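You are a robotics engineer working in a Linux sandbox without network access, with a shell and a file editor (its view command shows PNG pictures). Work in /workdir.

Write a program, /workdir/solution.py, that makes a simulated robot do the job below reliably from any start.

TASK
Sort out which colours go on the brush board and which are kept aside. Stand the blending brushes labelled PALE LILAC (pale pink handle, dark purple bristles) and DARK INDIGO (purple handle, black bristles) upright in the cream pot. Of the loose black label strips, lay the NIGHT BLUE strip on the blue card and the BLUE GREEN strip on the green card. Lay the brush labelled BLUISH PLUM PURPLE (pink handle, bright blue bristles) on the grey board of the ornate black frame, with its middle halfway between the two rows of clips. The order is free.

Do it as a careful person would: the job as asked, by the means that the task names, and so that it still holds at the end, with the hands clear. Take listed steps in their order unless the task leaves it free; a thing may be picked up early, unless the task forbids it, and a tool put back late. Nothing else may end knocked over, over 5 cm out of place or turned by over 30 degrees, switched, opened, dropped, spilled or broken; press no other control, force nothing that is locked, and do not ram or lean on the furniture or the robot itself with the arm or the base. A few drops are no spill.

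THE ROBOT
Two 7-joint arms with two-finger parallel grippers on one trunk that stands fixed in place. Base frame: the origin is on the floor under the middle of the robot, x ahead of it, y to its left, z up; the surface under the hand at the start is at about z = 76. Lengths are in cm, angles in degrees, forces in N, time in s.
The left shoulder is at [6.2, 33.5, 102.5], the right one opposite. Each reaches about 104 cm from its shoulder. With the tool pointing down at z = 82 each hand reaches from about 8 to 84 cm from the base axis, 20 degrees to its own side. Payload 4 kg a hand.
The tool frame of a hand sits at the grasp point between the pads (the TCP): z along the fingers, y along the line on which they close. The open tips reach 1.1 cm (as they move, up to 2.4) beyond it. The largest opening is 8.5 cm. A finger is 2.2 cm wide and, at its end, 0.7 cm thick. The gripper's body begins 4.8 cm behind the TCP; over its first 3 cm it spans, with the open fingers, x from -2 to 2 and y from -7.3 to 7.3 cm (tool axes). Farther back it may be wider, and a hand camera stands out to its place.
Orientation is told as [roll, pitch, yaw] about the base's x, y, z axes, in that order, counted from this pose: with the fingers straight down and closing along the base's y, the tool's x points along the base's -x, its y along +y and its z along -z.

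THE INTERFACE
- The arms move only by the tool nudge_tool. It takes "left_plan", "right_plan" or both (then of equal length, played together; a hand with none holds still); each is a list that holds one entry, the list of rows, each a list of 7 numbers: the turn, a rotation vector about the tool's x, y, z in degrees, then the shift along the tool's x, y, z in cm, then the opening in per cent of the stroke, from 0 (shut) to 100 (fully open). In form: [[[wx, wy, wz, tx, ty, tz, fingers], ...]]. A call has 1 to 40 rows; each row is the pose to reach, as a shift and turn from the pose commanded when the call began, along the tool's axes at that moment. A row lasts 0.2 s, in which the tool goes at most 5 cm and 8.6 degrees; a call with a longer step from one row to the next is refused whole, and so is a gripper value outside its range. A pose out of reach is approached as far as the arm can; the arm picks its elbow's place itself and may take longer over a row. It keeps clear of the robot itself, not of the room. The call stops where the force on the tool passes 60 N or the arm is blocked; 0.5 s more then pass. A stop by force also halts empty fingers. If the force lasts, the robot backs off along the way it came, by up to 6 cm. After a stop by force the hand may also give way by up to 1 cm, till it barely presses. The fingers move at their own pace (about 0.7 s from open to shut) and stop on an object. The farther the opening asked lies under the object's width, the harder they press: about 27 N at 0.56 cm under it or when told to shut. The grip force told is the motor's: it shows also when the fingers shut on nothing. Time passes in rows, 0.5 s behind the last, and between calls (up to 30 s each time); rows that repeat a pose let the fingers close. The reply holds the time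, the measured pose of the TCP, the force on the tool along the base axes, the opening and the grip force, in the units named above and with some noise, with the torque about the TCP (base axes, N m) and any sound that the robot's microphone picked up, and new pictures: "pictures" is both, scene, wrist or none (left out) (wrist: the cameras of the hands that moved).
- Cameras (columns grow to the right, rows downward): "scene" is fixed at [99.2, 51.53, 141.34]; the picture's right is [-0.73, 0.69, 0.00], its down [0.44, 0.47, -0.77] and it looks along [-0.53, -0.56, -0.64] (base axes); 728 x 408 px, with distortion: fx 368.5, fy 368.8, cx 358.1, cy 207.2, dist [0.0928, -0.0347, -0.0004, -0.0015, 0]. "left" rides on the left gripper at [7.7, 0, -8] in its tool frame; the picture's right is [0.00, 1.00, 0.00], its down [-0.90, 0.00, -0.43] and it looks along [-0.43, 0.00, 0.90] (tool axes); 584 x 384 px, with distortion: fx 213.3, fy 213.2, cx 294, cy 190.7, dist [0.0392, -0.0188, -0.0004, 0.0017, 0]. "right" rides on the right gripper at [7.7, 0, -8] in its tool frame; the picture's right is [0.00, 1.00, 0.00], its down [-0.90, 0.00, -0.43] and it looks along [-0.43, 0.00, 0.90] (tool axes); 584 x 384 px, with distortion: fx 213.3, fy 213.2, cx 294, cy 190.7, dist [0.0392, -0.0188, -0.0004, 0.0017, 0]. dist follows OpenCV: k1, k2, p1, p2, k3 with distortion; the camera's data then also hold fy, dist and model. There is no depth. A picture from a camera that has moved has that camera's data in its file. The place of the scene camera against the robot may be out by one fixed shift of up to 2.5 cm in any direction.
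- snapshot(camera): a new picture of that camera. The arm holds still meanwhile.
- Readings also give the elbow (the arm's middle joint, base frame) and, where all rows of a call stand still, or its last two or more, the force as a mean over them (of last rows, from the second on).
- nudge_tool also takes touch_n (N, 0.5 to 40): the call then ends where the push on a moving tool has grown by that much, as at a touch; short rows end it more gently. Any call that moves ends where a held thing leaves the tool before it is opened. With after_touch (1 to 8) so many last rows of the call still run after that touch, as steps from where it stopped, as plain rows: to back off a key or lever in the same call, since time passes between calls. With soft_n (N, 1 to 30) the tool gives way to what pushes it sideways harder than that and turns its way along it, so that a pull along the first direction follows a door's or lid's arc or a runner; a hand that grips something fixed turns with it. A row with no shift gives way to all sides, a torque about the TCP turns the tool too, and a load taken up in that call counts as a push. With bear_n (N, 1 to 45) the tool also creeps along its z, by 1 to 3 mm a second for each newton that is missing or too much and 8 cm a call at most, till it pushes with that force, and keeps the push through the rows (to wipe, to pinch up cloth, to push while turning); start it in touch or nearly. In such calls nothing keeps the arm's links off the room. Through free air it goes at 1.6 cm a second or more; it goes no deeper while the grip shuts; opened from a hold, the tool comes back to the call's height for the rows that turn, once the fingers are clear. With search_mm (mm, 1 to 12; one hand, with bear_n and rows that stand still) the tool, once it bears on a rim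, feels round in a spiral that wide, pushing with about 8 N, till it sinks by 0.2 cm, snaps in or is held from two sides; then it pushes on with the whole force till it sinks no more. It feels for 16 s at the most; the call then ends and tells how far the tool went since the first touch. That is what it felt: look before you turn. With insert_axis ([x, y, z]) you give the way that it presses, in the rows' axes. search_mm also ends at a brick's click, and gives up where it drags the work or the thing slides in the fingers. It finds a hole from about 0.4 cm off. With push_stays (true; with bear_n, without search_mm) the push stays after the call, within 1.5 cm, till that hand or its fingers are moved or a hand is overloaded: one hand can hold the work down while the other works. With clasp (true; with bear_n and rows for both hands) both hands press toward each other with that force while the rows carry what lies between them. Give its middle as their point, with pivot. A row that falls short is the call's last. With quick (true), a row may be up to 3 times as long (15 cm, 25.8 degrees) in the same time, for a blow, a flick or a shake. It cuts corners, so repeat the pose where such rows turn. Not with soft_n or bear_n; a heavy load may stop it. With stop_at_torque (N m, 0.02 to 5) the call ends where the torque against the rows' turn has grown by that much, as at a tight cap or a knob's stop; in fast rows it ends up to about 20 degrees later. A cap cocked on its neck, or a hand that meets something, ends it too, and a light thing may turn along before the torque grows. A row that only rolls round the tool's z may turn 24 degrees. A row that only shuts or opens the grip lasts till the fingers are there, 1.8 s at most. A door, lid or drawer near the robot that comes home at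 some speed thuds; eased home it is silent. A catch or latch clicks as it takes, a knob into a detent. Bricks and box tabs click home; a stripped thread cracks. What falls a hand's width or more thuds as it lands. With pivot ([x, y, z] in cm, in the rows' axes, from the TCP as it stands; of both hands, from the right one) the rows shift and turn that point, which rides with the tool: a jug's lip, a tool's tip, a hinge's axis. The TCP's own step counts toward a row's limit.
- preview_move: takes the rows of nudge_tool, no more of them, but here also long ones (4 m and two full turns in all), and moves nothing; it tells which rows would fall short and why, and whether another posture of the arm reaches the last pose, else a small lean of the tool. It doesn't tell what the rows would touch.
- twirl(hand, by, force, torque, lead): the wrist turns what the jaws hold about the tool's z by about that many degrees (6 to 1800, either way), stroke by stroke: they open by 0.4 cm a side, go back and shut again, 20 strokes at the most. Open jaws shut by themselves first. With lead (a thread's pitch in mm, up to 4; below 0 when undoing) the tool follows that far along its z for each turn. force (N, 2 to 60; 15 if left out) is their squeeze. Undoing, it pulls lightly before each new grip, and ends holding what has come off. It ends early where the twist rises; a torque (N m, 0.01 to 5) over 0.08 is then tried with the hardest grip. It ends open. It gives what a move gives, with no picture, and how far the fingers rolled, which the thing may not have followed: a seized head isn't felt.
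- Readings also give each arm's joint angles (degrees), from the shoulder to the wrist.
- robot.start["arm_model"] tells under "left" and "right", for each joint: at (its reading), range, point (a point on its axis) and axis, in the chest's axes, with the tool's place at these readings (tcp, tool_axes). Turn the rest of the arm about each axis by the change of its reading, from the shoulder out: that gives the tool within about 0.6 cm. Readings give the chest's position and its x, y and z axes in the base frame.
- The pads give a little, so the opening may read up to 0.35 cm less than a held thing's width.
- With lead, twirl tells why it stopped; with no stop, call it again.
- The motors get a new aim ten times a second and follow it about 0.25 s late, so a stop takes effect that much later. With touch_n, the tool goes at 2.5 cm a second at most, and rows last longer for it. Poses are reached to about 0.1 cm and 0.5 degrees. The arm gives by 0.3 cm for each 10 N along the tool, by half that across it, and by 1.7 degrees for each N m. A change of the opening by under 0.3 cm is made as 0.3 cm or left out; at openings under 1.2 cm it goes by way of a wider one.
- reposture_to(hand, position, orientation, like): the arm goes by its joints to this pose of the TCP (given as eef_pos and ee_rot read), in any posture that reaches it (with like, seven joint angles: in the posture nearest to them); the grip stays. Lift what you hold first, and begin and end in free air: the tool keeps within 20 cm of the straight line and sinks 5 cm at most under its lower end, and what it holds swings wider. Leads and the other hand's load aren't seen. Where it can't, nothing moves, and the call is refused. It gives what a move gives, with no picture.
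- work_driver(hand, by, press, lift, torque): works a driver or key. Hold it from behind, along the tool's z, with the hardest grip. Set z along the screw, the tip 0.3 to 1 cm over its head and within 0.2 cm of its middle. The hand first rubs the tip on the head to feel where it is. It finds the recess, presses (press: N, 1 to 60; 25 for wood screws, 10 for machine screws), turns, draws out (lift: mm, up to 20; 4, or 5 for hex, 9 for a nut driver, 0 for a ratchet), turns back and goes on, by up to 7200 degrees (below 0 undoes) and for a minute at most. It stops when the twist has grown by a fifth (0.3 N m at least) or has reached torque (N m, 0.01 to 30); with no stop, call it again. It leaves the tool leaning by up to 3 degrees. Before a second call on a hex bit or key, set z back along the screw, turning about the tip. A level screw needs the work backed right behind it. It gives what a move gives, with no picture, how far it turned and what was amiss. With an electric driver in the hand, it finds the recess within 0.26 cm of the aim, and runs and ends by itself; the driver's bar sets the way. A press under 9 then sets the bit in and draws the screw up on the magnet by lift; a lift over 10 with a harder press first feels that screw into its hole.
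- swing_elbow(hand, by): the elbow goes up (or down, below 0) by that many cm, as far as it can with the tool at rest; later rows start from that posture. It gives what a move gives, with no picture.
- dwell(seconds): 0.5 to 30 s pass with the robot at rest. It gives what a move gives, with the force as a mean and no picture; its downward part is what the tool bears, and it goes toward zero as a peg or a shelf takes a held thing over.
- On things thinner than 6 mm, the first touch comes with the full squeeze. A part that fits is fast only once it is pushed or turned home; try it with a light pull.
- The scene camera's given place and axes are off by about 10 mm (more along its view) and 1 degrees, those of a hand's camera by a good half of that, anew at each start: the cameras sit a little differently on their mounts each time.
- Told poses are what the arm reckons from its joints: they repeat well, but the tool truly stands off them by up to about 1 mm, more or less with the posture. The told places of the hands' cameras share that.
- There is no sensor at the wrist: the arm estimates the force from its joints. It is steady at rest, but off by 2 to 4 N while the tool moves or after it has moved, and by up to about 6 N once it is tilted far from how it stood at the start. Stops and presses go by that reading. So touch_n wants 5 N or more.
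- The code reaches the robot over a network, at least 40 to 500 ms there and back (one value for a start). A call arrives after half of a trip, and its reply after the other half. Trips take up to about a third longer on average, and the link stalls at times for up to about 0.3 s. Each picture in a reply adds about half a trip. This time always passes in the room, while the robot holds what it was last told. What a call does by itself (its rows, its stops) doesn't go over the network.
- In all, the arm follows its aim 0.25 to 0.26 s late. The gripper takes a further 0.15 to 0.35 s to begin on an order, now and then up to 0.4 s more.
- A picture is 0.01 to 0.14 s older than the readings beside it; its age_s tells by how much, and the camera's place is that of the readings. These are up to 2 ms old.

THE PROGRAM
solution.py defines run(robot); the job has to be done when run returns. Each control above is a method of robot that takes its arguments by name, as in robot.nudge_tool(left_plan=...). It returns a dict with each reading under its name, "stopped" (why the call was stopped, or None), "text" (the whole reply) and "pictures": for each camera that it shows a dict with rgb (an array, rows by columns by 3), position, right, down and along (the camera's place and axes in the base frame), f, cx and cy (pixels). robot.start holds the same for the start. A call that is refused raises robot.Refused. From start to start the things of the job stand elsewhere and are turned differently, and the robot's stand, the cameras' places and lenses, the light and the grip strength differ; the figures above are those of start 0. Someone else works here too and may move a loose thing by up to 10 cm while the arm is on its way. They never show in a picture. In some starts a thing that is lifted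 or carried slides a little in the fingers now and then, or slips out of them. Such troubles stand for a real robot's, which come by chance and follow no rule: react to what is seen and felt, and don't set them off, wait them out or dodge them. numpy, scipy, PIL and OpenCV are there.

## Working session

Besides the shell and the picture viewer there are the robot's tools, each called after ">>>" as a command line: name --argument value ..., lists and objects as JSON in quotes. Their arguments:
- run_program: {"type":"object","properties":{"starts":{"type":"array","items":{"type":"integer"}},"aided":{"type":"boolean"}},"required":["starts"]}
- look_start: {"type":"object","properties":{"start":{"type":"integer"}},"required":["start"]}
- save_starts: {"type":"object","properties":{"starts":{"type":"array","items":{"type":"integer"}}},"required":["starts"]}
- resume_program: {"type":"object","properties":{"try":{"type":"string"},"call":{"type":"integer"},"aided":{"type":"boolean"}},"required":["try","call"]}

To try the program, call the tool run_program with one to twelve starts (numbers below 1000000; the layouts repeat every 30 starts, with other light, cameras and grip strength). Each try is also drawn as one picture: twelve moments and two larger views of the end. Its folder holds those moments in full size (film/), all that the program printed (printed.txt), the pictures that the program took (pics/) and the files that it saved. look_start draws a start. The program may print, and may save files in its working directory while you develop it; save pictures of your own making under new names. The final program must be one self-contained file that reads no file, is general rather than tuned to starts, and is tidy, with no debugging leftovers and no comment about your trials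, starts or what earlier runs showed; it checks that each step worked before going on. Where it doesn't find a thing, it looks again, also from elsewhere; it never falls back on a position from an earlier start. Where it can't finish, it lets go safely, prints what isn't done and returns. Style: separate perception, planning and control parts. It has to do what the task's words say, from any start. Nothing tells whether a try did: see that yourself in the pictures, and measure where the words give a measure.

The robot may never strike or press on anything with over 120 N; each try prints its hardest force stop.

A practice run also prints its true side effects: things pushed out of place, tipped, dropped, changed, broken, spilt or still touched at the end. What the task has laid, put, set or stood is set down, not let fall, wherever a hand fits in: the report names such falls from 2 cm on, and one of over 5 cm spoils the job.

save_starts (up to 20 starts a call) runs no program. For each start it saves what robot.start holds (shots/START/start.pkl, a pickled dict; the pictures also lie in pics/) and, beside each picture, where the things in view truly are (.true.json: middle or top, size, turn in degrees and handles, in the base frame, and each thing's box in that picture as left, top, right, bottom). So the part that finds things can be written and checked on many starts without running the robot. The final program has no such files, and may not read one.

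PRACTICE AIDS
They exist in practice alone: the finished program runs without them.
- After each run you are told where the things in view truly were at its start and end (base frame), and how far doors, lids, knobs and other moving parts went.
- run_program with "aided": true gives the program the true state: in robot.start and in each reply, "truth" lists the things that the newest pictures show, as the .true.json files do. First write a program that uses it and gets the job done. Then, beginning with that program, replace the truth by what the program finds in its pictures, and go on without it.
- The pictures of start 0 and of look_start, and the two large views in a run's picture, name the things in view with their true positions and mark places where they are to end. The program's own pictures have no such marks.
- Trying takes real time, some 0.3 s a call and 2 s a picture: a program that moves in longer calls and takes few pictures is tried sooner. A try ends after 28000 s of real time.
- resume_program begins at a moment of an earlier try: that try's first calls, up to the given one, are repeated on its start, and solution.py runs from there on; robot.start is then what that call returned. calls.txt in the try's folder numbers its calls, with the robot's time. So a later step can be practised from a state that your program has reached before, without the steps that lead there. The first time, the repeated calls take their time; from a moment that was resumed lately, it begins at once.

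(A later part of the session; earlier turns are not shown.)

```bash
cd /workdir && cat src/m_control.py src/h_plan.py
```

```text
# ======================================================================
# Control
# ======================================================================

TRAVEL_Z = 99.0
TOUCH_N = 5.5
BUMP_N = 11.0


class Trouble(Exception):
    """A step did not go as planned."""


class OutOfReach(Trouble):
    """The arm does not get to a pose after all; its model leaves that pose out from now on."""


class Hand:
    """One arm with its gripper and camera. `aim` is the pose last commanded."""

    ROW_TURN = 8.0
    CALL_TURN = 160.0

    def __init__(self, robot, readings, side):
        self.robot, self.readings, self.side = robot, readings, side
        self.model = ArmModel(robot.start, side)
        self.mount = Pose(np.zeros(3), np.eye(3))
        self.aim, self.opening = self.pose, min(self.width, FULL_OPENING)
        self.load = self.gripped_at = None
        self.rest = Pose(np.array([30.0, 66.0 * self.model.outward, 108.0]),
                         tool_axes(-60.0 * self.model.outward))

    @property
    def pose(self):
        rotation = Rotation.from_euler("xyz", self.readings[self.side + "_ee_rot"], degrees=True)
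        return Pose(np.array(self.readings[self.side + "_eef_pos"], float), rotation.as_matrix() @ TOOL_DOWN)

    @property
    def width(self):
        return float(self.readings[self.side + "_gripper_width"])

    @property
    def joints(self):
        return np.array(self.readings[self.side + "_joint angles"], float)

    @property
    def body(self):
        return self.load.body if self.load else np.vstack([hand_points(FULL_OPENING), hand_points(self.opening)])

    def look(self):
        picture = self.robot.snapshot(camera=self.side)["pictures"][self.side]
        return View(picture, self.pose, self.width, self.mount, self.load and self.load.points)

    def _nudge(self, poses, **options):
        try:
            reply = self.robot.nudge_tool(**self._plan(poses), **options)
        except self.robot.Refused as refusal:
            raise Trouble(f"the {self.side} arm refused a move: {refusal}") from refusal
        self.readings.update(reply)
        return reply

    def _plan(self, poses):
        """Rows for these poses; turns run on past half a turn rather than jump back."""
        stroke = float(np.clip(100.0 * self.opening / FULL_OPENING, 0.0, 100.0))
        rows, turned = [], np.zeros(3)
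        for pose in poses:
            shortest = self.aim.turn_to(pose)
            turned = shortest - 360.0 * unit(shortest) if np.linalg.norm(shortest - turned) > 180.0 else shortest
            rows.append([*turned.tolist(), *self.aim.to_local(pose.p).tolist(), stroke])
        return {self.side + "_plan": [rows]}

    def preview(self, *waypoints):
        rows = [waypoints[k] for k in np.unique(np.linspace(0, len(waypoints) - 1, 40).round().astype(int))]
        try:
            return self.robot.preview_move(**self._plan(rows))["text"]
        except self.robot.Refused:
            return "would fall short"

    def can_follow(self, *waypoints):
        return "fall short" not in self.preview(*waypoints)

    def _follow(self, waypoints, pace, settle, **options):
        """Go through the waypoints at `pace` cm a row; returns why it stopped, or None."""
        rows = []
        for first, last in zip([self.aim, *waypoints], waypoints):
            shift, angle = first.gap_to(last)
            count = int(np.ceil(max(shift / pace, angle / self.ROW_TURN, 1.0)))
            rows += [first.towards(last, k / count) for k in range(1, count + 1)]
        rows += rows[-1:] * settle
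        while rows:
            batch = list(itertools.takewhile(lambda row: self.aim.gap_to(row)[1] < self.CALL_TURN, rows[:40]))
            rows = rows[len(batch):]
            reply = self._nudge(batch, **options)
            if reply["stopped"]:
                self.aim = self.pose
                return reply["stopped"]
            if "out of reach" in reply["text"]:
                self.aim = self.pose
                raise Trouble(f"the {self.side} arm fell short")
            self.aim = batch[-1]
        return None

    def move(self, *waypoints, pace=3.5, settle=0):
        stopped = self._follow(waypoints, pace, settle)
        if stopped:
            raise Trouble(stopped)

    def move_exactly(self, *waypoints, pace=3.5):
        """Move through free air, and make up for what the readings say is still missing."""
        for _ in range(3):
            self.move(*waypoints, pace=pace, settle=1)
            shift, angle = self.pose.gap_to(self.aim)
            if np.linalg.norm(self.readings[self.side + "_wrist_force"]) > BUMP_N:
                self.move(self.model.lifted(self.pose, HOVER), pace=1.0)
                raise Trouble(f"the {self.side} hand has met something")
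            if shift < 0.12 and angle < 0.7:
                return
            waypoints, pace, self.aim = waypoints[-1:], 1.0, self.pose
        if shift > 0.4:
            raise Trouble(f"the {self.side} hand does not get to its place")

    def feel(self, goal, pace=0.15, force=TOUCH_N):
        """Creep towards the goal till the tool touches something; tells whether it did."""
        stopped = self._follow([goal], pace, 0, touch_n=force)
        if stopped and "as was asked" not in stopped:
            raise Trouble(stopped)
        return bool(stopped)

    def set_opening(self, opening, rise=0.0):
        rows = 3 + int(abs(opening - self.width) / 2.5)
        self.opening = opening
        self.move(self.aim.raised(rise), settle=rows)

    def reposture(self, pose):
        """Go to the pose by the joints; tells whether the arm found a way."""
        posture = self.model.posture(pose)
        if posture is None:
            return False
        with warnings.catch_warnings():
            warnings.simplefilter("ignore")
            angles = Rotation.from_matrix(pose.R @ TOOL_DOWN).as_euler("xyz", degrees=True)
        try:
            reply = self.robot.reposture_to(hand=self.side, position=pose.p.tolist(),
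                                            orientation=angles.tolist(), like=posture.joints.tolist())
        except self.robot.Refused:
            return False
        self.readings.update(reply)
        self.aim = self.pose if reply["stopped"] else pose
        if reply["stopped"]:
            raise Trouble(reply["stopped"])
        return True

    def travel(self, goal, obstacles, then=()):
        """Go to the goal through free air, in a posture from which the poses `then` can follow."""
        route = plan_route(self.model, self.aim, goal, self.body, obstacles)
        verdict = self.preview(*route, *then) if route and self.joints[5] > 0.0 else "would fall short"
        if "fall short" in verdict and "no clear posture" not in verdict:
            self.rise_to(TRAVEL_Z)
            if self.reposture(self.model.lifted(goal, max(TRAVEL_Z - goal.to_base(self.body)[:, 2].min(), 0.0))):
                route, verdict = [goal], self.preview(goal, *then)
        if "fall short" in verdict:
            self.model.barred.append(goal)
            raise OutOfReach(f"the {self.side} arm does not reach a pose")
        self.move_exactly(*route, pace=3.5 if self.load else 4.8)

    def rise_to(self, z):
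        """Bring the lowest part of the hand, or of its load, up to z at least."""
        missing = z - self.aim.to_base(self.body)[:, 2].min()
        if missing > 0.0:
            straight = self.aim.raised(missing)
            self.move(straight if self.can_follow(straight) else self.model.swung_up(self.aim, missing))

    def park(self, obstacles):
        if self.aim.gap_to(self.rest)[0] > 1.0:
            self.model.barred = [pose for pose in self.model.barred if pose is not self.rest]
            self.travel(self.rest, obstacles)

    def pause(self):
        self.readings.update(self.robot.dwell(seconds=1.0))

    def is_gripping(self):
        return self.width > 0.25 and self.readings[self.side + "_finger_force"] > 5.0

    def close_on_brush(self, tool):
        self.move_exactly(tool.raised(2.8))
        if self.feel(tool, pace=0.4):
            self.move(self.aim.raised(0.1))
        self.set_opening(0.0)

    def close_on_strip(self, tool, width):
        """Draw the fingertips over the table, against the strip's two ends."""
        touching = tool.at_height(TABLE_Z + tip_reach(self.width))
        self.move_exactly(touching.raised(2.5))
        if not self.feel(touching.raised(0.5), pace=0.5):
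            self.feel(touching.raised(-0.5), pace=0.1)
        self.set_opening(width, rise=tip_reach(width + STRIP_SQUEEZE) - tip_reach(self.width) - 0.13)
        if self.width > width + 0.12:
            self.set_opening(width - 0.31, rise=0.1)

    def lay_brush(self, tool):
        if not self.feel(tool.raised(0.6), pace=0.5):
            self.feel(tool.raised(-0.6))
        self.set_opening(self.width + 1.5, rise=0.05)
        self.load = None
        self.move(self.aim.raised(HOVER), pace=1.0)

    def lay_strip(self, tool):
        self.move_exactly(tool.raised(1.5))
        self.feel(tool.raised(0.2), pace=0.3)
        self.set_opening(FULL_OPENING)
        self.load = None
        self.move(self.aim.raised(HOVER), pace=1.5)

    def lower_into_pot(self, tool):
        """Lower the brush, bring it to the rim and set it down; tells whether it got to the floor."""
        if not self.feel(self.aim.at_height(tool.p[2] + 0.8), pace=0.5):
            self.move_exactly(tool.raised(0.8), pace=0.4)
            self.feel(tool.raised(-0.8), pace=0.1)
        return self.aim.p[2] < tool.p[2] + 2.5

    def leave_standing(self):
        """Ease the grip before opening: a sudden release may kick the brush's foot away."""
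        self.move(self.aim.raised(0.08))
        self.set_opening(self.width + 0.12)
        self.set_opening(self.load.opening)
        self.load = None
        self.move(self.aim.backed(POT_RETREAT), pace=0.8)

    def let_go_below(self):
        """Lower the load on to whatever is under it and let it go there."""
        self.feel(self.aim.raised(TABLE_Z - self.aim.to_base(self.body)[:, 2].min()), pace=0.5)
        self.set_opening(min(self.width + 1.5, FULL_OPENING))
        self.load = None
        self.rise_to(TRAVEL_Z)
# ---------------------------------------------------------------- shapes and obstacles

LOW_THING_Z = TABLE_Z + 3.3
UNKNOWN_THING_Z = TABLE_Z + 6.5
FRAME_WIDTH = 11.0
CLEARANCE = 1.2
POT_BERTH = 11.0


def hand_points(opening):
    """Points all over the gripper, its camera and the wrist, in the tool frame."""
    points = []
    for back in np.r_[0.0:7.0:1.0, 7.0:30.0:2.5]:
        depth = np.interp(back, [0, 3.5, 4.5, 9, 12], [1.1, 1.1, 2.0, 2.0, 4.5])
        width = min(opening / 2 + np.interp(back, [0, 2, 4.5, 7, 10], [0.7, 1.0, 1.6, 3.5, 6.0]), 7.3)
        points.append([depth, width / 3, 1.0] * grid(1, 3, 1.0, tip_reach(opening) - back))
    points += [CAMERA_ON_TOOL + [2.5, 1.5, 1.0] * grid(1, 3, 1.0, z) for z in (-3.5, 1.2)]
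    return np.reshape(points, (-1, 3))


def brush_points():
    """Points all over a brush, in its own frame."""
    handle = [(x, side * np.interp(x, *HANDLE_OUTLINE), z)
              for x in np.linspace(FOOT[0], 3.5, 12) for side in (-1, 1) for z in (0.1, 0.9)]
    head = [(HEAD[0] + 1.85 * x, 1.3 * y, z)
            for x, y, _ in map(heading, range(0, 360, 45)) for z in (0.1, 1.1, 2.1)]
    return np.array(handle + head)


def strip_points(strip):
    """Points on a strip that arches between the fingertips, in its own frame."""
    along = np.linspace(-1.0, 1.0, 7)
    return np.array([(u * strip.size[0] / 2, y, 1.5 * (1 - u * u)) for u in along for y in (-0.8, 0.8)])


class Obstacles:
    """How high things may stand on the table, as far as the scene tells, but for the item in hand."""

    def __init__(self, scene, in_hand=None):
        self.cells, self.step = scene.cells, scene.STEP
        known = [(item, thing) for item, thing in scene.things.items() if item not in (in_hand, *scene.standing)]
        known.sort(key=lambda entry: not isinstance(entry[0], Card))
        known += [(None, thing) for thing in scene.bystanders]
        depths = [thing.depth_of(self.cells) for _, thing in known]
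        deepest = np.max([np.full(scene.bare.shape, -np.inf), *depths], axis=0)
        taken = ~scene.bare
        if in_hand in scene.things:
            taken &= scene.things[in_hand].depth_of(self.cells) < -1.0
        # Pale parts of a strange thing look like table, so its other parts are joined up.
        taken |= cv2.morphologyEx(np.uint8(taken & (deepest < -1.2)), cv2.MORPH_CLOSE, disc(2.0 / self.step)) > 0
        bulky = cv2.morphologyEx(np.uint8(taken), cv2.MORPH_OPEN, disc(1.7 / self.step))
        tops = np.where(bulky, UNKNOWN_THING_Z, TABLE_Z)
        for (item, thing), depth in zip(known, depths):
            if isinstance(item, Card):
                tops[depth > -0.8] = TABLE_Z
            elif item is BOARD:
                tops[(depth > -FRAME_WIDTH) & (tops > TABLE_Z) | (depth > 0.0)] = LOW_THING_Z
            elif thing.size[0] == BRUSH_LENGTH:
                tops[depth > -1.2] = LOW_THING_Z
        self.tops = ndimage.maximum_filter(tops, int(2.0 / self.step), mode="constant", cval=UNKNOWN_THING_Z)
        self.tops_nearby = ndimage.maximum_filter(self.tops, int(4.0 / self.step))
        patches, _ = ndimage.label(ndimage.distance_transform_edt(~taken & (deepest < 0.0)) * self.step > 1.0)
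        table = patches == 1 + np.argmax(np.bincount(patches.ravel(), minlength=2)[1:])
        self.room = ndimage.distance_transform_edt(np.pad(table, 1))[1:-1, 1:-1] * self.step
        self.pot = scene.things.get(POT)
        self.standing = np.reshape([pose.to_base(brush_points()) for pose in scene.standing.values()], (-1, 3))

    def _under(self, values, points):
        cells = (np.asarray(points)[:, 1::-1] - self.cells[0, 0, 1::-1]) / self.step
        return ndimage.map_coordinates(values, cells.T, order=0, mode="nearest")

    def _from_pot_axis(self, points):
        return np.linalg.norm(points[:, :2] - self.pot.middle[:2], axis=1)

    def room_round(self, points):
        """How far the table is bare round all of these points."""
        return self._under(self.room, points).min()

    def lift_for(self, points, pot_margin):
        """How far the points have to rise to be in free air, passing the pot and its brushes by this margin."""
        floor = np.maximum(self._under(self.tops_nearby, points) + CLEARANCE, LOW_THING_Z)
        if self.pot:
            top, radius = (RIM_Z + 6.0, POT_RADIUS + 2.5) if len(self.standing) else (RIM_Z, POT_RADIUS)
            floor[self._from_pot_axis(points) < radius + pot_margin] = top + 2 * CLEARANCE
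        return max(np.max(floor - points[:, 2]), 0.0)

    def are_above_things(self, points):
        return bool(np.all(points[:, 2] > self._under(self.tops, points)))

    def gap_to_pot(self, points):
        if not self.pot:
            return np.inf
        return np.maximum(self._from_pot_axis(points) - POT_RADIUS, points[:, 2] - RIM_Z).min()

    def gap_to_standing(self, points):
        """How near the points pass the brushes in the pot when they come down from above."""
        gaps = points[:, None] - self.standing
        gaps[..., 2] = np.maximum(gaps[..., 2], 0.0)
        return np.linalg.norm(gaps, axis=2).min(initial=np.inf)


# ---------------------------------------------------------------- routes and looks

def plan_route(model, start, goal, body, obstacles):
    """Poses from start to goal, as the joints would go, lifted over what is in the way."""
    postures = [model.posture(pose) for pose in (start, goal)]
    if not all(postures):
        return None
    shift, angle = start.gap_to(goal)
    if shift < 12.0 and angle < 30.0 and abs(postures[0].joints[6] - postures[1].joints[6]) < 90.0:
        poses = [start.towards(goal, share) for share in np.linspace(0.0, 1.0, 2 + int(shift / 3.0))]
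    else:
        fine = model.poses_at(np.linspace(postures[0].joints, postures[1].joints, 150))
        effort = np.cumsum([0.0] + [np.max(np.divide(a.gap_to(b), (3.0, 6.5))) for a, b in zip(fine, fine[1:])])
        marks = np.searchsorted(effort, np.linspace(0.0, effort[-1], 2 + int(effort[-1]))[1:-1])
        poses = [start, *(fine[mark] for mark in marks), goal]
        if start.R[:, 2] @ goal.R[:, 2] > 0.9:
            steady = map(Pose.pointed, poses, np.linspace(start.R[:, 2], goal.R[:, 2], len(poses)))
            poses = [better if model.posture(better) else pose for pose, better in zip(poses, steady)]
    heights = np.linspace(start.p[2], goal.p[2], len(poses))
    poses = [model.lifted(pose, z - pose.p[2]) for pose, z in zip(poses, heights)]
    lifts = np.array([obstacles.lift_for(pose.to_base(body), min(shift + 1.0, POT_BERTH)) for pose in poses])
    floors = ndimage.maximum_filter1d(np.where(lifts > 0.0, heights + lifts, 0.0), 5, mode="nearest")
    floors = np.minimum(np.maximum.accumulate(floors), np.maximum.accumulate(floors[::-1])[::-1])
    route = [model.lifted(pose, max(floor - pose.p[2], 0.0)) for pose, floor in zip(poses, floors)]
    return route[int(floors[0] <= start.p[2]):] + [goal]


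def plan_look(model, joints, outline, distance, body, obstacles, tried, lowest_angle):
    """A pose from which the camera sees the outline, as near and as squarely as can be, away from those tried.

    Angles in the picture count from the fingers' direction towards the fingertips.
    """
    for reach in distance * np.array([1.0, 1.15, 1.35, 1.6, 2.0]):
        options = []
        for facing, pitch, aim in itertools.product(range(0, 360, 20), range(-20, 50, 10), (-5, 4, 13)):
            spot = CAMERA_ON_TOOL + reach * turn([0, 1, 0], -aim)[:, 2]
            pose = pose_with(spot, outline.mean(axis=0), tool_axes(facing, pitch))
            rays = pose.to_local(outline) - CAMERA_ON_TOOL
            angles = np.degrees(np.arctan2(-rays[:, 0], rays[:, 2]))
            if angles.min() < -13.0 or angles.max() > lowest_angle or obstacles.lift_for(pose.to_base(body), 3.5) > 0:
                continue
            if posture := model.posture(pose):
                way = np.abs(posture.joints - joints).max()
                repeats = sum(np.linalg.norm(pose.to_base(CAMERA_ON_TOOL) - camera) < 0.25 * reach for camera in tried)
                options.append((min(posture.ease, 15.0) - 0.8 * abs(pitch - aim) - 0.08 * way - 25.0 * repeats, pose))
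        if options:
            return max(options, key=lambda option: option[0])[1]
    return None


def survey_poses(model):
    """Views over an arm's half of the table, turned against each other so that they calibrate its camera."""
    side = model.outward
    views = [((40, 22), 42, 195, 18), ((56, 12), 30, -90, 5), ((62, 18), 36, 0, 22), ((54, 12), 30, 70, 20)]
    return [pose_with(CAMERA_ON_TOOL, (x, side * y, TABLE_Z + height), tool_axes(side * facing, pitch))
            for (x, y), height, facing, pitch in views]


def search_spots(near):
    """Spots all over the table, the nearest first."""
    spots = [np.array([x, y, TABLE_Z]) for x in (32.0, 54.0, 76.0) for y in (-39.0, -13.0, 13.0, 39.0)]
    return sorted(spots, key=lambda spot: ground_distance(spot, near))


# ---------------------------------------------------------------- grips and places

GOOD_MERIT = 20.0
HOVER = 5.0
CARRY = 4.0
POT_ENTRY = RIM_Z - POT_FLOOR_Z + 2.5
POT_RETREAT = 5.0
STRIP_SQUEEZE = 0.4
STANDING_TILT = 55.0
STANDING_LEAN = 4.5


@dataclass(eq=False)
class Grip:
    """A way to hold a thing."""

    tool: Pose  # in the thing's frame
    points: np.ndarray  # of the thing, in the tool's frame
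    width: float  # of the thing between the pads
    opening: float  # with which the fingers come and go
    needs_room: bool = False  # whether the fingers too, not only the gripper's body, must be well clear of all else
    cost: float = 0.0
    turn_cost: float = 0.0  # for each degree that the thing is turned in this grip

    def hand(self):
        return hand_points(self.opening)

    def bulk(self):
        return self.hand if self.needs_room else self.hand[self.hand[:, 2] < tip_reach(self.opening) - 6.9]

    def body(self):
        return np.vstack([self.hand, self.points])


@dataclass(eq=False)
class Place:
    """A pose in which a thing may be put down."""

    pose: Pose
    cost: float = 0.0
    in_pot: bool = False


@dataclass(eq=False)
class Transfer:
    side: str
    grip: Grip
    place: Place
    merit: float


def tool_on_brush(along, tilt, reverse):
    """Across the brush with the fingertips just off the table, tilted towards the foot.

    The camera is on the side of the head or, in reverse, on that of the foot.
    """
    axes = tool_axes(0.0, -tilt) @ turn(UP, 180.0 * reverse)
    height = 0.1 + FINGER_WIDTH / 2 * abs(np.sin(np.radians(tilt)))
    return pose_with(tip_reach(1.0) * UP, [along, 0.0, height], axes)


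def laying_grips():
    """By the neck, where the fingers fit in between brushes that lie side by side."""
    grips = []
    for tilt, reverse in [*itertools.product((0, -7, 7, -14, 14, -21), (False, True)), (-45, False), (30, True)]:
        tool = tool_on_brush(NECK[0] - max(0.1 + 0.025 * tilt, 0.0), tilt, reverse)
        grips.append(Grip(tool, tool.to_local(brush_points()), 0.75, 1.8, cost=0.4 * abs(tilt) + 8.0 * reverse))
    return grips


def standing_grips():
    """By the head and from beyond it, so that the hand stays outside the pot."""
    tool = tool_on_brush(HEAD[0] - 0.8, STANDING_TILT, reverse=True)
    return [Grip(tool, tool.to_local(brush_points()), 2.5, 4.0, needs_room=True)]


def strip_grips(strip):
    """By its two ends: it arches a little and springs flat again, where a pinch would crease it.

    It should be turned little, or it goes askew between the pads and rolls over.
    """
    width, opening = strip.size[0] - STRIP_SQUEEZE, min(strip.size[0] + 0.9, FULL_OPENING)
    tools = [pose_with(tip_reach(width) * UP, (TABLE_Z - STRIP_Z) * UP, tool_axes(facing)) for facing in (90.0, -90.0)]
    return [Grip(tool, tool.to_local(strip_points(strip)), width, opening, turn_cost=0.2) for tool in tools]


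def rolled(pose, degrees):
    """The pose of a lying thing rolled about its length, and lifted by what that lowers its side."""
    return Pose(pose.p + 1.3 * abs(np.sin(np.radians(degrees))) * UP, pose.R @ turn([1, 0, 0], degrees))


def card_places(card):
    """Near the card's middle, rolled a little where the reach wants it."""
    return [Place(rolled(card.adjusted(along, 0.0, degrees).pose.at_height(STRIP_Z), roll),
                  4.0 * abs(along) + 4.0 * abs(np.sin(np.radians(degrees))) + 1.5 * abs(roll))
            for roll in (0, -9, 9) for along in (0.0, -2.0, 2.0) for degrees in range(0, 360, 30)]


def lane_places(lane):
    """Along the rows of clips, rolled a little where the reach wants it."""
    return [Place(rolled(lane.adjusted(degrees=degrees).pose, roll), 0.8 * abs(roll))
            for degrees in (0, 180) for roll in range(-24, 25, 4)]


def pot_places(pot):
    """All but upright, with the bristles outward: their weight keeps the neck against the rim."""
    return [Place(standing_pose(pot, towards, STANDING_LEAN), in_pot=True) for towards in range(0, 360, 10)]


def approach_to(place, grip):
    """The tool's pose above a place; over the pot, with the brush's foot well inside the rim."""
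    tool = place.pose @ grip.tool
    if place.in_pot:
        return tool.raised(POT_ENTRY).shifted(-1.8 * heading(bearing(place.pose.R[:, 2])))
    return tool.raised(CARRY)


def resting_places(thing, bound_for, obstacles):
    """Places where the thing could lie on bare table, the least out of its way first."""
    places = []
    for middle in obstacles.cells[::16, ::16][obstacles.room[::16, ::16] > 2.5]:
        way = ground_distance(middle, thing.middle) + 0.5 * ground_distance(middle, bound_for)
        for degrees in range(-150, 181, 30):
            pose = Pose(at_height(middle, STRIP_Z if is_strip(thing) else TABLE_Z),
                        turn(UP, thing.direction + degrees))
            room = obstacles.room_round(pose.to_base(grid(thing.size[0] / 2, 0.0, 1.5)[0]))
            if room > 2.5:
                places.append(Place(pose, 0.25 * way + 0.01 * abs(degrees) - min(room, 5.0)))
    return sorted(places, key=lambda place: place.cost)


@functools.lru_cache(maxsize=4096)
def rate_place(model, grip, place, obstacles):
    """How well the arm gets a thing to this place, or from it; minus infinity if it can't."""
    tool = place.pose @ grip.tool
    if place.in_pot:
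        poses = tool, approach_to(place, grip), tool.raised(POT_ENTRY + 6.0), tool.backed(POT_RETREAT)
        gap = obstacles.gap_to_standing(tool.to_base(grip.body))
    elif obstacles.are_above_things(tool.to_base(grip.bulk)):
        poses, hand = (tool.raised(-1.0), tool.raised(HOVER)), tool.to_base(grip.hand)
        gap = obstacles.gap_to_pot(hand)
        gap = min(gap, obstacles.gap_to_standing(hand)) if gap < 9.0 else gap
    else:
        return -np.inf
    return min(model.ease(*poses), 20.0) + 8.0 * min(gap - 2.0, 0.0) - place.cost if gap > 0.4 else -np.inf


def plan_place(model, start, grip, places, obstacles):
    """The best of the places for a thing that is gripped at `start`, with its merit."""
    best, origin = (-np.inf, None), model.posture(start)
    for place in places:
        merit, tool = rate_place(model, grip, place, obstacles), place.pose @ grip.tool
        if merit > best[0] and origin and (posture := model.posture(tool)):
            ways = np.abs(posture.joints - origin.joints)
            merit -= 0.04 * ways.max() + grip.turn_cost * max(start.gap_to(tool)[1], ways[6] - 40.0)
        if merit > best[0]:
            best = merit, place
    return best


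def plan_transfer(models, lying, grips, places, obstacles):
    """The best arm, grip and place for moving a thing from the pose `lying`, or None."""
    transfers = []
    for (side, model), grip in itertools.product(models.items(), grips):
        picking = rate_place(model, grip, Place(lying), obstacles)
        if np.isfinite(picking):
            placing, place = plan_place(model, lying @ grip.tool, grip, places, obstacles)
            if place:
                transfers.append(Transfer(side, grip, place, picking + placing - grip.cost))
    return max(transfers, key=lambda transfer: transfer.merit, default=None)


def plan_staging(models, thing, first_grips, grips, places, obstacles):
    """A place on bare table to which the thing can be moved, and from which it can go on to one of the places."""
    options = []
    for stage in resting_places(thing, places[0].pose.p, obstacles):
        if onward := plan_transfer(models, stage.pose, grips, places, obstacles):
            if there := plan_transfer(models, thing.pose, first_grips, [stage], obstacles):
                options.append((there.merit + 1.5 * onward.merit + 3.0 * (there.side == onward.side), stage))
        if len(options) >= 40:
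            break
    return max(options, key=lambda option: option[0])[1] if options else None
```

```bash
cd /workdir && cat src/d_things.py
```

```text
# ======================================================================
# Perception: things
# ======================================================================


@dataclass(frozen=True)
class Colour:
    """Ranges of hue, saturation and value."""

    hue: tuple
    saturation: tuple
    value: tuple

    def covers(self, rgb):
        hue, saturation, value = np.moveaxis(cv2.cvtColor(np.float32(rgb), cv2.COLOR_RGB2HSV), -1, 0)
        return (((hue - self.hue[0]) % 360 <= self.hue[1] - self.hue[0])
                & (saturation >= self.saturation[0]) & (saturation <= self.saturation[1])
                & (value >= self.value[0]) & (value <= self.value[1]))


PINK = Colour((285, 335), (0.08, 0.45), (0.45, 2.0))
PURPLE = Colour((240, 285), (0.2, 1.0), (0.25, 2.0))
DARK_PURPLE = Colour((285, 345), (0.28, 0.8), (0.15, 0.6))
BLACK = Colour((0, 360), (0.0, 0.45), (0.0, 0.38))
BRIGHT_BLUE = Colour((205, 230), (0.55, 1.0), (0.4, 1.2))
CARD_BLUE = Colour((185, 213), (0.08, 0.35), (0.45, 1.4))
CARD_GREEN = Colour((85, 135), (0.11, 0.45), (0.4, 1.3))
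SHADED_CREAM = Colour((25, 80), (0.05, 0.27), (0.1, 0.75))
TABLE_WHITE = Colour((0, 360), (0.0, 0.08), (0.62, 2.0))

BRUSH_LENGTH = 14.9
HANDLE_OUTLINE = np.array([  # place along the brush from its middle, and half the width there
    [-7.45, -7.15, -6.45, -5.45, -4.15, -2.95, -1.95, -0.95, 0.05, 1.55, 3.55],
    [0.1, 0.42, 0.68, 0.87, 0.95, 0.88, 0.73, 0.53, 0.4, 0.3, 0.3]])
HANDLE_HEIGHT = 0.5
FOOT = np.array([-BRUSH_LENGTH / 2, 0.0, HANDLE_HEIGHT])
NECK = np.array([2.0, 0.0, HANDLE_HEIGHT])
HEAD = np.array([5.6, 0.0, 1.5])
STRIP_WIDTH = 0.9
STRIP_Z = TABLE_Z + 0.12
LETTER_HEIGHT = 0.47
LETTER_PITCH = 0.415
POT_RADIUS = 4.45
POT_WALL = 0.35
RIM_Z = TABLE_Z + 10.0
POT_FLOOR_Z = TABLE_Z + 0.6
BOARD_Z = TABLE_Z + 0.9


@dataclass(eq=False)
class Thing:
    """Something seen: its middle, the bearing of its length, and how well it matched."""

    middle: np.ndarray
    direction: float
    size: tuple
    score: float = 0.0

    @property
    def pose(self):
        return Pose(self.middle, turn(UP, self.direction))

    def corners(self, margin=0.0):
        half = np.array([*self.size, 0.0]) / 2 + [margin, margin, 0.0]
        return self.pose.to_base(half * [[1, 1, 0], [-1, 1, 0], [-1, -1, 0], [1, -1, 0]])

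    def depth_of(self, points):
        """How far the points lie inside the outline; below zero, outside it."""
        return (np.array(self.size) / 2 - np.abs(self.pose.to_local(points)[..., :2])).min(axis=-1)

    def adjusted(self, along=0.0, across=0.0, degrees=0.0):
        return replace(self, middle=self.pose.to_base([along, across, 0.0]), direction=self.direction + degrees)


@dataclass(eq=False)
class Board(Thing):
    """The grey board; the lane is the part between its two rows of clips, and runs along them."""

    lane: Thing = None


def coincide(first, second, within):
    """Whether two sightings have their ends in the same places, either way round."""
    turned = abs(np.sin(np.radians(first.direction - second.direction))) * first.size[0] / 2
    return max(ground_distance(first.middle, second.middle), turned) < within


def is_same(first, second):
    return first.size[1] == second.size[1] and coincide(first, second, 1.2)


def is_strip(thing):
    return thing.size[1] == STRIP_WIDTH


def grid(half_length, half_width, step, z=0.0):
    x, y = np.meshgrid(*(step * np.arange(-round(h / step), round(h / step) + 1) for h in (half_length, half_width)))
    return np.stack([x, y, np.full_like(x, z)], axis=-1)


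def peaks(top, response, least, apart):
    """The cells (row, column) where the response peaks, the strongest first."""
    highest = ndimage.maximum_filter(response, 2 * int(apart / top.step) + 1)
    cells = np.argwhere((response >= highest) & (response > least))
    return sorted(map(tuple, cells), key=lambda cell: -response[cell])


def pattern_peaks(top, image, pattern, radius, directions, least):
    """Middles and directions at which a pattern of weights fits the top view's image."""
    offsets = grid(radius, radius, top.step)
    best, best_direction = np.zeros_like(image), np.zeros_like(image)
    for direction in directions:
        response = cv2.filter2D(image, -1, pattern(offsets @ turn(UP, direction)), borderType=cv2.BORDER_CONSTANT)
        best_direction[response > best] = direction
        np.maximum(best, response, out=best)
    return [(top.points[cell], float(best_direction[cell])) for cell in peaks(top, best, least, 0.6)[:40]]


def balanced(inside, outside):
    return np.float32(inside / inside.sum() - outside / outside.sum())


def refined(thing, rate):
    """The thing shifted and turned a little, to where it rates best."""
    simplex = np.vstack([np.zeros(3), np.diag([0.3, 0.15, 2.0])])
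    best = optimize.minimize(lambda x: -rate(thing.adjusted(*x)), simplex[0], method="Nelder-Mead",
                             bounds=[(-1.5, 1.5), (-1.5, 1.5), (-10, 10)],
                             options={"initial_simplex": simplex, "xatol": 0.02, "fatol": 1e-3})
    return replace(thing.adjusted(*best.x), score=-best.fun)


def distinct(things, margin):
    """The things, best first, without those whose middle lies on a better one."""
    kept = []
    for thing in sorted(things, key=lambda thing: -thing.score):
        if all(other.depth_of(thing.middle) < margin for other in kept):
            kept.append(thing)
    return kept


def best_of(things):
    return max(things, key=lambda thing: thing.score, default=None)


# ---------------------------------------------------------------- brushes

def handle_tint(rgb):
    """How pink or purple the colours are, from 0 to 1."""
    return ramp(np.minimum(rgb[..., 2], (rgb[..., 0] + rgb[..., 2]) / 2) - rgb[..., 1], 0.04, 0.14)


def handle_pattern(points):
    along, across = points[..., 0], np.abs(points[..., 1])
    beyond = np.maximum(across - np.interp(along, *HANDLE_OUTLINE), FOOT[0] - along)
    label = (across < 0.5) & (along > -7.1) & (along < -0.2)
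    weight = (along < 3.3) * np.where(along > -0.5, 2.0, 1.0)
    return balanced(ramp(beyond, 0.1, -0.1) * ~label * weight, ramp(np.abs(beyond - 0.4), 0.35, 0.15) * weight ** 2)


@functools.lru_cache(maxsize=None)
def find_handles(view, floor):
    """All brushes with a pink or purple handle, taken to lie at the height `floor`."""
    points = grid(8.4, 1.8, 0.1, HANDLE_HEIGHT)
    weights = handle_pattern(points)
    points, weights = points[weights != 0][None], weights[weights != 0]

    def rate(brush):
        colours, seen = view.sample(brush.pose.to_base(points))
        return float(np.sum(weights * handle_tint(colours) * seen))

    top = TopView(view, floor + HANDLE_HEIGHT, 0.2)
    rough = pattern_peaks(top, handle_tint(top.rgb) * top.seen, handle_pattern, 8.4, range(0, 360, 4), 0.25)
    rough = [Thing(at_height(middle, floor), direction, (BRUSH_LENGTH, 2.6)) for middle, direction in rough]
    fitted = [refined(brush, rate) for brush in rough]
    return [brush for brush in distinct(fitted, 0.3)
            if brush.score > 0.3 and view.sees(brush.pose.to_base(np.linspace(FOOT, HEAD, 8)))]


def has_handle(view, brush, colour):
    colours, _ = view.sample(brush.pose.to_base(grid(5.0, 0.4, 0.1, HANDLE_HEIGHT) - [2.0, 0.0, 0.0]))
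    tint = handle_tint(colours)
    return np.sum(tint * colour.covers(colours)) > 0.5 * np.sum(tint)


def bristle_share(view, brush, colour):
    colours, _ = view.sample(brush.pose.to_base(grid(1.3, 0.9, 0.1) + HEAD))
    return float(colour.covers(colours).mean())


def find_brush(view, floor, handle, bristles):
    return best_of(replace(brush, score=brush.score * share) for brush in find_handles(view, floor)
                   if has_handle(view, brush, handle) and (share := bristle_share(view, brush, bristles)) > 0.35)


def brush_is_there(view, brush, bristles):
    """Whether neck and bristles show where they should, for a view in which the fingers hide the rest."""
    neck = handle_tint(view.sample(brush.pose.to_base(grid(1.0, 0.3, 0.1) + NECK))[0])
    return neck.mean() > 0.25 and bristle_share(view, brush, bristles) > 0.4


# ---------------------------------------------------------------- strips

def strip_pattern(points):
    along, beyond = np.abs(points[..., 0]) < 2.8, np.abs(points[..., 1]) - STRIP_WIDTH / 2
    return balanced(ramp(beyond, 0.05, -0.1) * along, ramp(np.abs(beyond - 0.3), 0.3, 0.15) * along)


def measure_strip(view, strip):
    """The strip fitted to its long edges and its ends, or None if it is no loose black strip."""
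    edges = np.array([[(x, y, 0.0) for x in np.linspace(-2.6, 2.6, 40)] for y in (-0.54, 0.54, -0.36, 0.36)])

    def edge_contrast(fit):
        grey = view.sample(fit.pose.to_base(edges))[0].mean(axis=(1, 2))
        return float(grey[:2].mean() - grey[2:].mean())

    strip, step = refined(strip, edge_contrast), 0.025
    points = grid(7.0, 0.33, step)
    profile = ndimage.gaussian_filter1d(view.sample(strip.pose.to_base(points))[0].mean(axis=2).min(axis=0), 2)
    beside = view.sample(strip.pose.to_base(edges[:2] * [1.0, 1.35, 1.0]))[0]
    ground, centre = np.median(beside.mean(axis=2)), len(profile) // 2
    black = np.median(profile[centre - 80:centre + 80])
    plain = (beside.mean(axis=2) > 0.55) & (np.ptp(beside, axis=2) < 0.26) & (handle_tint(beside) < 0.1)
    if black > 0.72 * ground or plain.mean() < 0.6:
        return None
    runs, _ = ndimage.label(ndimage.binary_closing(profile < (ground + black) / 2, iterations=4))
    if not runs[centre]:
        return None
    slope, ends = np.gradient(profile), []
    for cell, sign in zip(np.flatnonzero(runs == runs[centre])[[0, -1]], (-1, 1)):
        near = slice(max(cell - 8, 0), cell + 9)
        ends.append(np.average(points[0, near, 0], weights=np.maximum(sign * slope[near], 1e-6) ** 2))
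    strip = replace(strip.adjusted(along=np.mean(ends)), size=(ends[1] - ends[0], STRIP_WIDTH))
    colour = view.sample(strip.pose.to_base(grid(2.0, 0.3, 0.1)))[0].mean(axis=(0, 1))
    return strip if 4.5 < strip.size[0] < 9.5 and np.ptp(colour) < 0.16 and view.sees(strip.corners(0.2)) else None


@functools.lru_cache(maxsize=None)
def find_strips(view):
    """All loose black strips, whatever they read."""
    top = TopView(view, STRIP_Z, 0.15)
    ground = cv2.morphologyEx(top.grey, cv2.MORPH_CLOSE, disc(1.2 / top.step))
    dark = ramp(top.grey / np.maximum(ground, 0.01), 0.9, 0.6) * (ground > 0.5) * top.seen
    dark *= np.ptp(top.rgb, axis=2) < 0.2
    rough = pattern_peaks(top, dark, strip_pattern, 3.2, range(0, 180, 6), 0.5)
    strips = [measure_strip(view, Thing(middle, direction, (6.0, STRIP_WIDTH))) for middle, direction in rough]
    return distinct([strip for strip in strips if strip], 0.0)


@functools.lru_cache(maxsize=None)
def lettering(text, width, step):
    """The text drawn as on a strip, and the columns that each of its words takes."""
    canvas, starts = np.zeros((160, 90 * len(text)), np.uint8), [0]
    for word in text.split():
        cv2.putText(canvas, word, (starts[-1] + 6, 120), cv2.FONT_HERSHEY_COMPLEX, 3.0, 255, 4)
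        starts.append(np.flatnonzero(canvas.any(axis=0))[-1] + 12)
    x, y, w, h = cv2.boundingRect(canvas)
    size, margin = (round(width / step), round(LETTER_HEIGHT / step)), round(0.25 / step)
    ink = cv2.resize(np.float32(canvas[y:y + h, x:x + w]) / 255, size, interpolation=cv2.INTER_AREA)
    cuts = [0, *(margin + (start - x) * size[0] // w for start in starts[1:-1]), None]
    return np.pad(ink, [(round(0.05 / step),) * 2, (margin,) * 2]), list(map(slice, cuts, cuts[1:]))


def printed_face(view, strip, step):
    """The strip's face as a grey picture, straightened where the strip curls."""
    points = grid(strip.size[0] / 2 - 0.3, 0.36, step)

    def grey(across):
        return view.sample(strip.pose.to_base(points + [0.0, across, 0.0]))[0].mean(axis=2)

    fit = ndimage.gaussian_filter1d(grey(0.56) + grey(-0.56) - grey(0.36) - grey(-0.36), 0.2 / step, axis=1)
    along, across = points[0, :, 0], points[:, 0, 1]
    points[..., 1] += np.polyval(np.polyfit(along, across[fit.argmax(axis=0)], 2), along)
    return grey(0.0)[::-1]


def reads_as(view, strip, text):
    """How well the worst word of the text matches the strip's print, from -1 to 1."""
    step = 0.025

    def strokes(image, blur):
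        smooth = ndimage.gaussian_filter(image, blur / step, mode="nearest")
        return smooth - ndimage.gaussian_filter1d(smooth, 0.3 / step, axis=1, mode="nearest")

    printed = strokes(np.pad(printed_face(view, strip, step), [(0, 0), (12, 12)], mode="edge"), 0.025)
    blur = 0.9 * view.camera.to_local(strip.middle)[2] / view.focal[0]
    matches = [(-1.0, -1.0)]
    for stretch, image in itertools.product(np.arange(0.94, 1.065, 0.012), (printed, cv2.flip(printed, -1))):
        ink, words = lettering(text, stretch * LETTER_PITCH * len(text), step)
        if ink.shape[1] <= image.shape[1]:
            ink = strokes(ink, blur)
            _, whole, _, (x, y) = cv2.minMaxLoc(cv2.matchTemplate(image, ink, cv2.TM_CCOEFF_NORMED))
            under = image[y:y + ink.shape[0], x:x + ink.shape[1]]
            matches.append((whole, min(np.corrcoef(under[:, w].ravel(), ink[:, w].ravel())[0, 1] for w in words)))
    return float(max(matches)[1])


# ---------------------------------------------------------------- cards, pot and board

def rectangle_round(top, cells):
    middle, (length, width), direction = cv2.minAreaRect(np.float32(cells))
    if length < width:
        length, width, direction = width, length, direction + 90.0
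    return Thing(top.to_base(middle), direction, (length * top.step, width * top.step), len(cells) * top.step ** 2)


def find_card(view, colour):
    top = TopView(view, TABLE_Z, 0.15)
    mask = np.uint8(colour.covers(cv2.GaussianBlur(top.rgb, (0, 0), 1.5)) & top.seen)
    mask = cv2.morphologyEx(mask, cv2.MORPH_OPEN, disc(0.6 / top.step))
    mask = cv2.morphologyEx(mask, cv2.MORPH_CLOSE, disc(1.0 / top.step))
    cards = [rectangle_round(top, cells) for cells in top.blobs(mask > 0, 60.0)]
    return best_of(card for card in cards if card.size[0] < 20.0 and card.score > 0.75 * np.prod(card.size))


def card_is_there(view, card, colour):
    """Whether the colour ends along the card's outline, as far as that is seen."""
    points = card.pose.to_base(grid(card.size[0] / 2 + 2.0, card.size[1] / 2 + 2.0, 0.2))
    colours, seen = view.sample(points)
    coloured, depth = colour.covers(cv2.blur(colours, (3, 3))), card.depth_of(points)
    inside, outside = seen & (np.abs(depth - 1.3) < 0.7), seen & (depth < -0.6)
    return np.sum(inside & ~coloured) <= 0.2 * inside.sum() and np.sum(outside & coloured) <= 0.15 * outside.sum()


def fit_rim(view, pot):
    """The pot fitted to the inner edge of its rim; the score is the share of the edge that fits."""
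    ring = np.array([heading(angle) for angle in range(0, 360, 4)])
    radii = POT_RADIUS - POT_WALL + np.arange(-0.5, 0.4, 0.025)
    colours, seen = view.sample(pot.middle + radii[:, None, None] * ring)
    slopes = ndimage.gaussian_filter1d(colours.mean(axis=2), 3, axis=0, order=1, mode="nearest") / 0.025
    edges, sharp = radii[slopes.argmax(axis=0)], (slopes.max(axis=0) > 0.3) & seen.all(axis=0)

    def misses(x):
        return np.r_[(ring[:, :2] @ x[:2] + POT_RADIUS - POT_WALL + x[2] - edges)[sharp], x[2]]

    x = np.zeros(3)
    for scale in (0.2, 0.08):
        x = optimize.least_squares(misses, x, loss="cauchy", f_scale=scale).x
    return replace(pot, middle=pot.middle + x * [1, 1, 0], score=np.sum(np.abs(misses(x)) < 0.2) / len(ring))


@functools.lru_cache(maxsize=None)
def find_pot(view):
    """The pot, with the middle of its rim."""
    top = TopView(view, RIM_Z, 0.15)
    cream = np.float32(SHADED_CREAM.covers(cv2.GaussianBlur(top.rgb, (0, 0), 1.5)) & top.seen)
    radius = np.linalg.norm(grid(5.0, 5.0, top.step), axis=2) - (POT_RADIUS - POT_WALL)
    filled = cv2.filter2D(cream, -1, np.float32(radius < 0) / np.sum(radius < 0))
    edged = cv2.filter2D(top.grey, -1, balanced(np.abs(radius - 0.17) < 0.17, np.abs(radius + 0.25) < 0.2))
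    rough = [Thing(top.points[cell], 0.0, (2 * POT_RADIUS,) * 2)
             for cell in peaks(top, edged * (filled > 0.25), 0.15, 1.0)[:4]]
    pot = best_of(fit_rim(view, pot) for pot in rough)
    return pot if pot and pot.score > 0.55 else None


def leaning_axes(towards, lean):
    """Axes of a brush on its foot that leans the way its bristles face."""
    return turn(UP, towards + 180.0) @ turn([0, 1, 0], -90.0 - lean)


def standing_pose(pot, towards, lean):
    """The pose of a brush that stands on the pot's floor with its neck at the rim."""
    foot_radius = POT_RADIUS - POT_WALL - 0.55 - (RIM_Z - POT_FLOOR_Z) * np.tan(np.radians(lean))
    foot = at_height(pot.middle, POT_FLOOR_Z) + foot_radius * heading(towards)
    return pose_with(FOOT, foot, leaning_axes(towards, lean))


def find_standing_brush(view, pot, handle, bristles):
    """The rough pose of a brush whose handle comes up from inside the pot and over its rim, or None."""
    top = TopView(view, RIM_Z, 0.1, (pot.middle[:2] - 9.0, pot.middle[:2] + 9.0))
    colours = cv2.blur(top.rgb, (3, 3))
    on_handle = replace(handle, saturation=(0.17, 1.0), value=(0.1, 2.0)).covers(colours)
    for cells in top.blobs(ndimage.binary_dilation(on_handle | bristles.covers(colours)), 2.0, whole=False):
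        offsets = top.to_base(cells[on_handle[cells[:, 1], cells[:, 0]]]) - pot.middle
        radii = np.linalg.norm(offsets, axis=1)
        if np.sum(radii < POT_RADIUS - 0.7) * top.step ** 2 > 0.6:
            towards = bearing(offsets[radii > np.percentile(radii, 95) - 1.5].mean(axis=0))
            foot = np.percentile(offsets @ heading(towards), 2)
            return standing_pose(pot, towards, np.interp(foot, [-1.7, 1.7], [32.0, 5.0]))
    return None


def find_lane(view, board):
    step = 0.1
    points = grid(board.size[0] / 2 - 1.5, board.size[1] / 2 - 1.5, step)
    colours, seen = view.sample(board.pose.to_base(points))
    grey = np.uint8(np.clip(150 * cv2.GaussianBlur(colours.mean(axis=2), (0, 0), 1.0), 0, 255))
    marks = ramp(np.float32(cv2.absdiff(grey, cv2.medianBlur(grey, 51))), 8.0, 35.0) * seen
    lanes = []
    for axis, places in enumerate((points[0, :, 0], points[:, 0, 1])):
        bands = [band.sum(axis=axis) * step for band in np.array_split(marks, 5, axis=axis)]
        counts = np.median(ndimage.gaussian_filter1d(bands, 0.6 / step, mode="constant"), axis=0)
        first = np.argmax(counts)
        second = np.argmax(counts * (np.abs(places - places[first]) > 6.0))
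        between = counts[min(first, second):max(first, second) + 1]
        middle = board.pose.to_base(np.eye(3)[axis] * (places[first] + places[second]) / 2)
        size = board.size[1 - axis], abs(places[first] - places[second])
        lanes.append(Thing(at_height(middle, BOARD_Z), board.direction + 90.0 * (1 - axis), size,
                           counts[second] - 2 * np.median(between)))
    return best_of(lane for lane in lanes if lane.score > 0.2)


def find_board(view):
    """The biggest patch that the black frame runs round, if it has two rows of clips."""
    top = TopView(view, BOARD_Z + 0.6, 0.2)
    black = cv2.morphologyEx(np.uint8(top.grey < 0.4) & top.seen, cv2.MORPH_CLOSE, disc(0.6 / top.step))
    black = cv2.morphologyEx(black, cv2.MORPH_OPEN, disc(0.9 / top.step))
    patches = [rectangle_round(top, cells) for cells in top.blobs(black == 0, 400.0, whole=False)]

    def framed(patch):
        corners = patch.corners(1.0)
        colours, seen = view.sample(np.linspace(corners, np.roll(corners, 1, axis=0), 20))
        return np.mean((colours.mean(axis=2) < 0.4) & seen) > 0.55

    patch = best_of(patch for patch in patches if patch.size[0] < 50.0 and framed(patch))
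    lane = patch and find_lane(view, patch)
    return lane and Board(**vars(patch), lane=lane)
```

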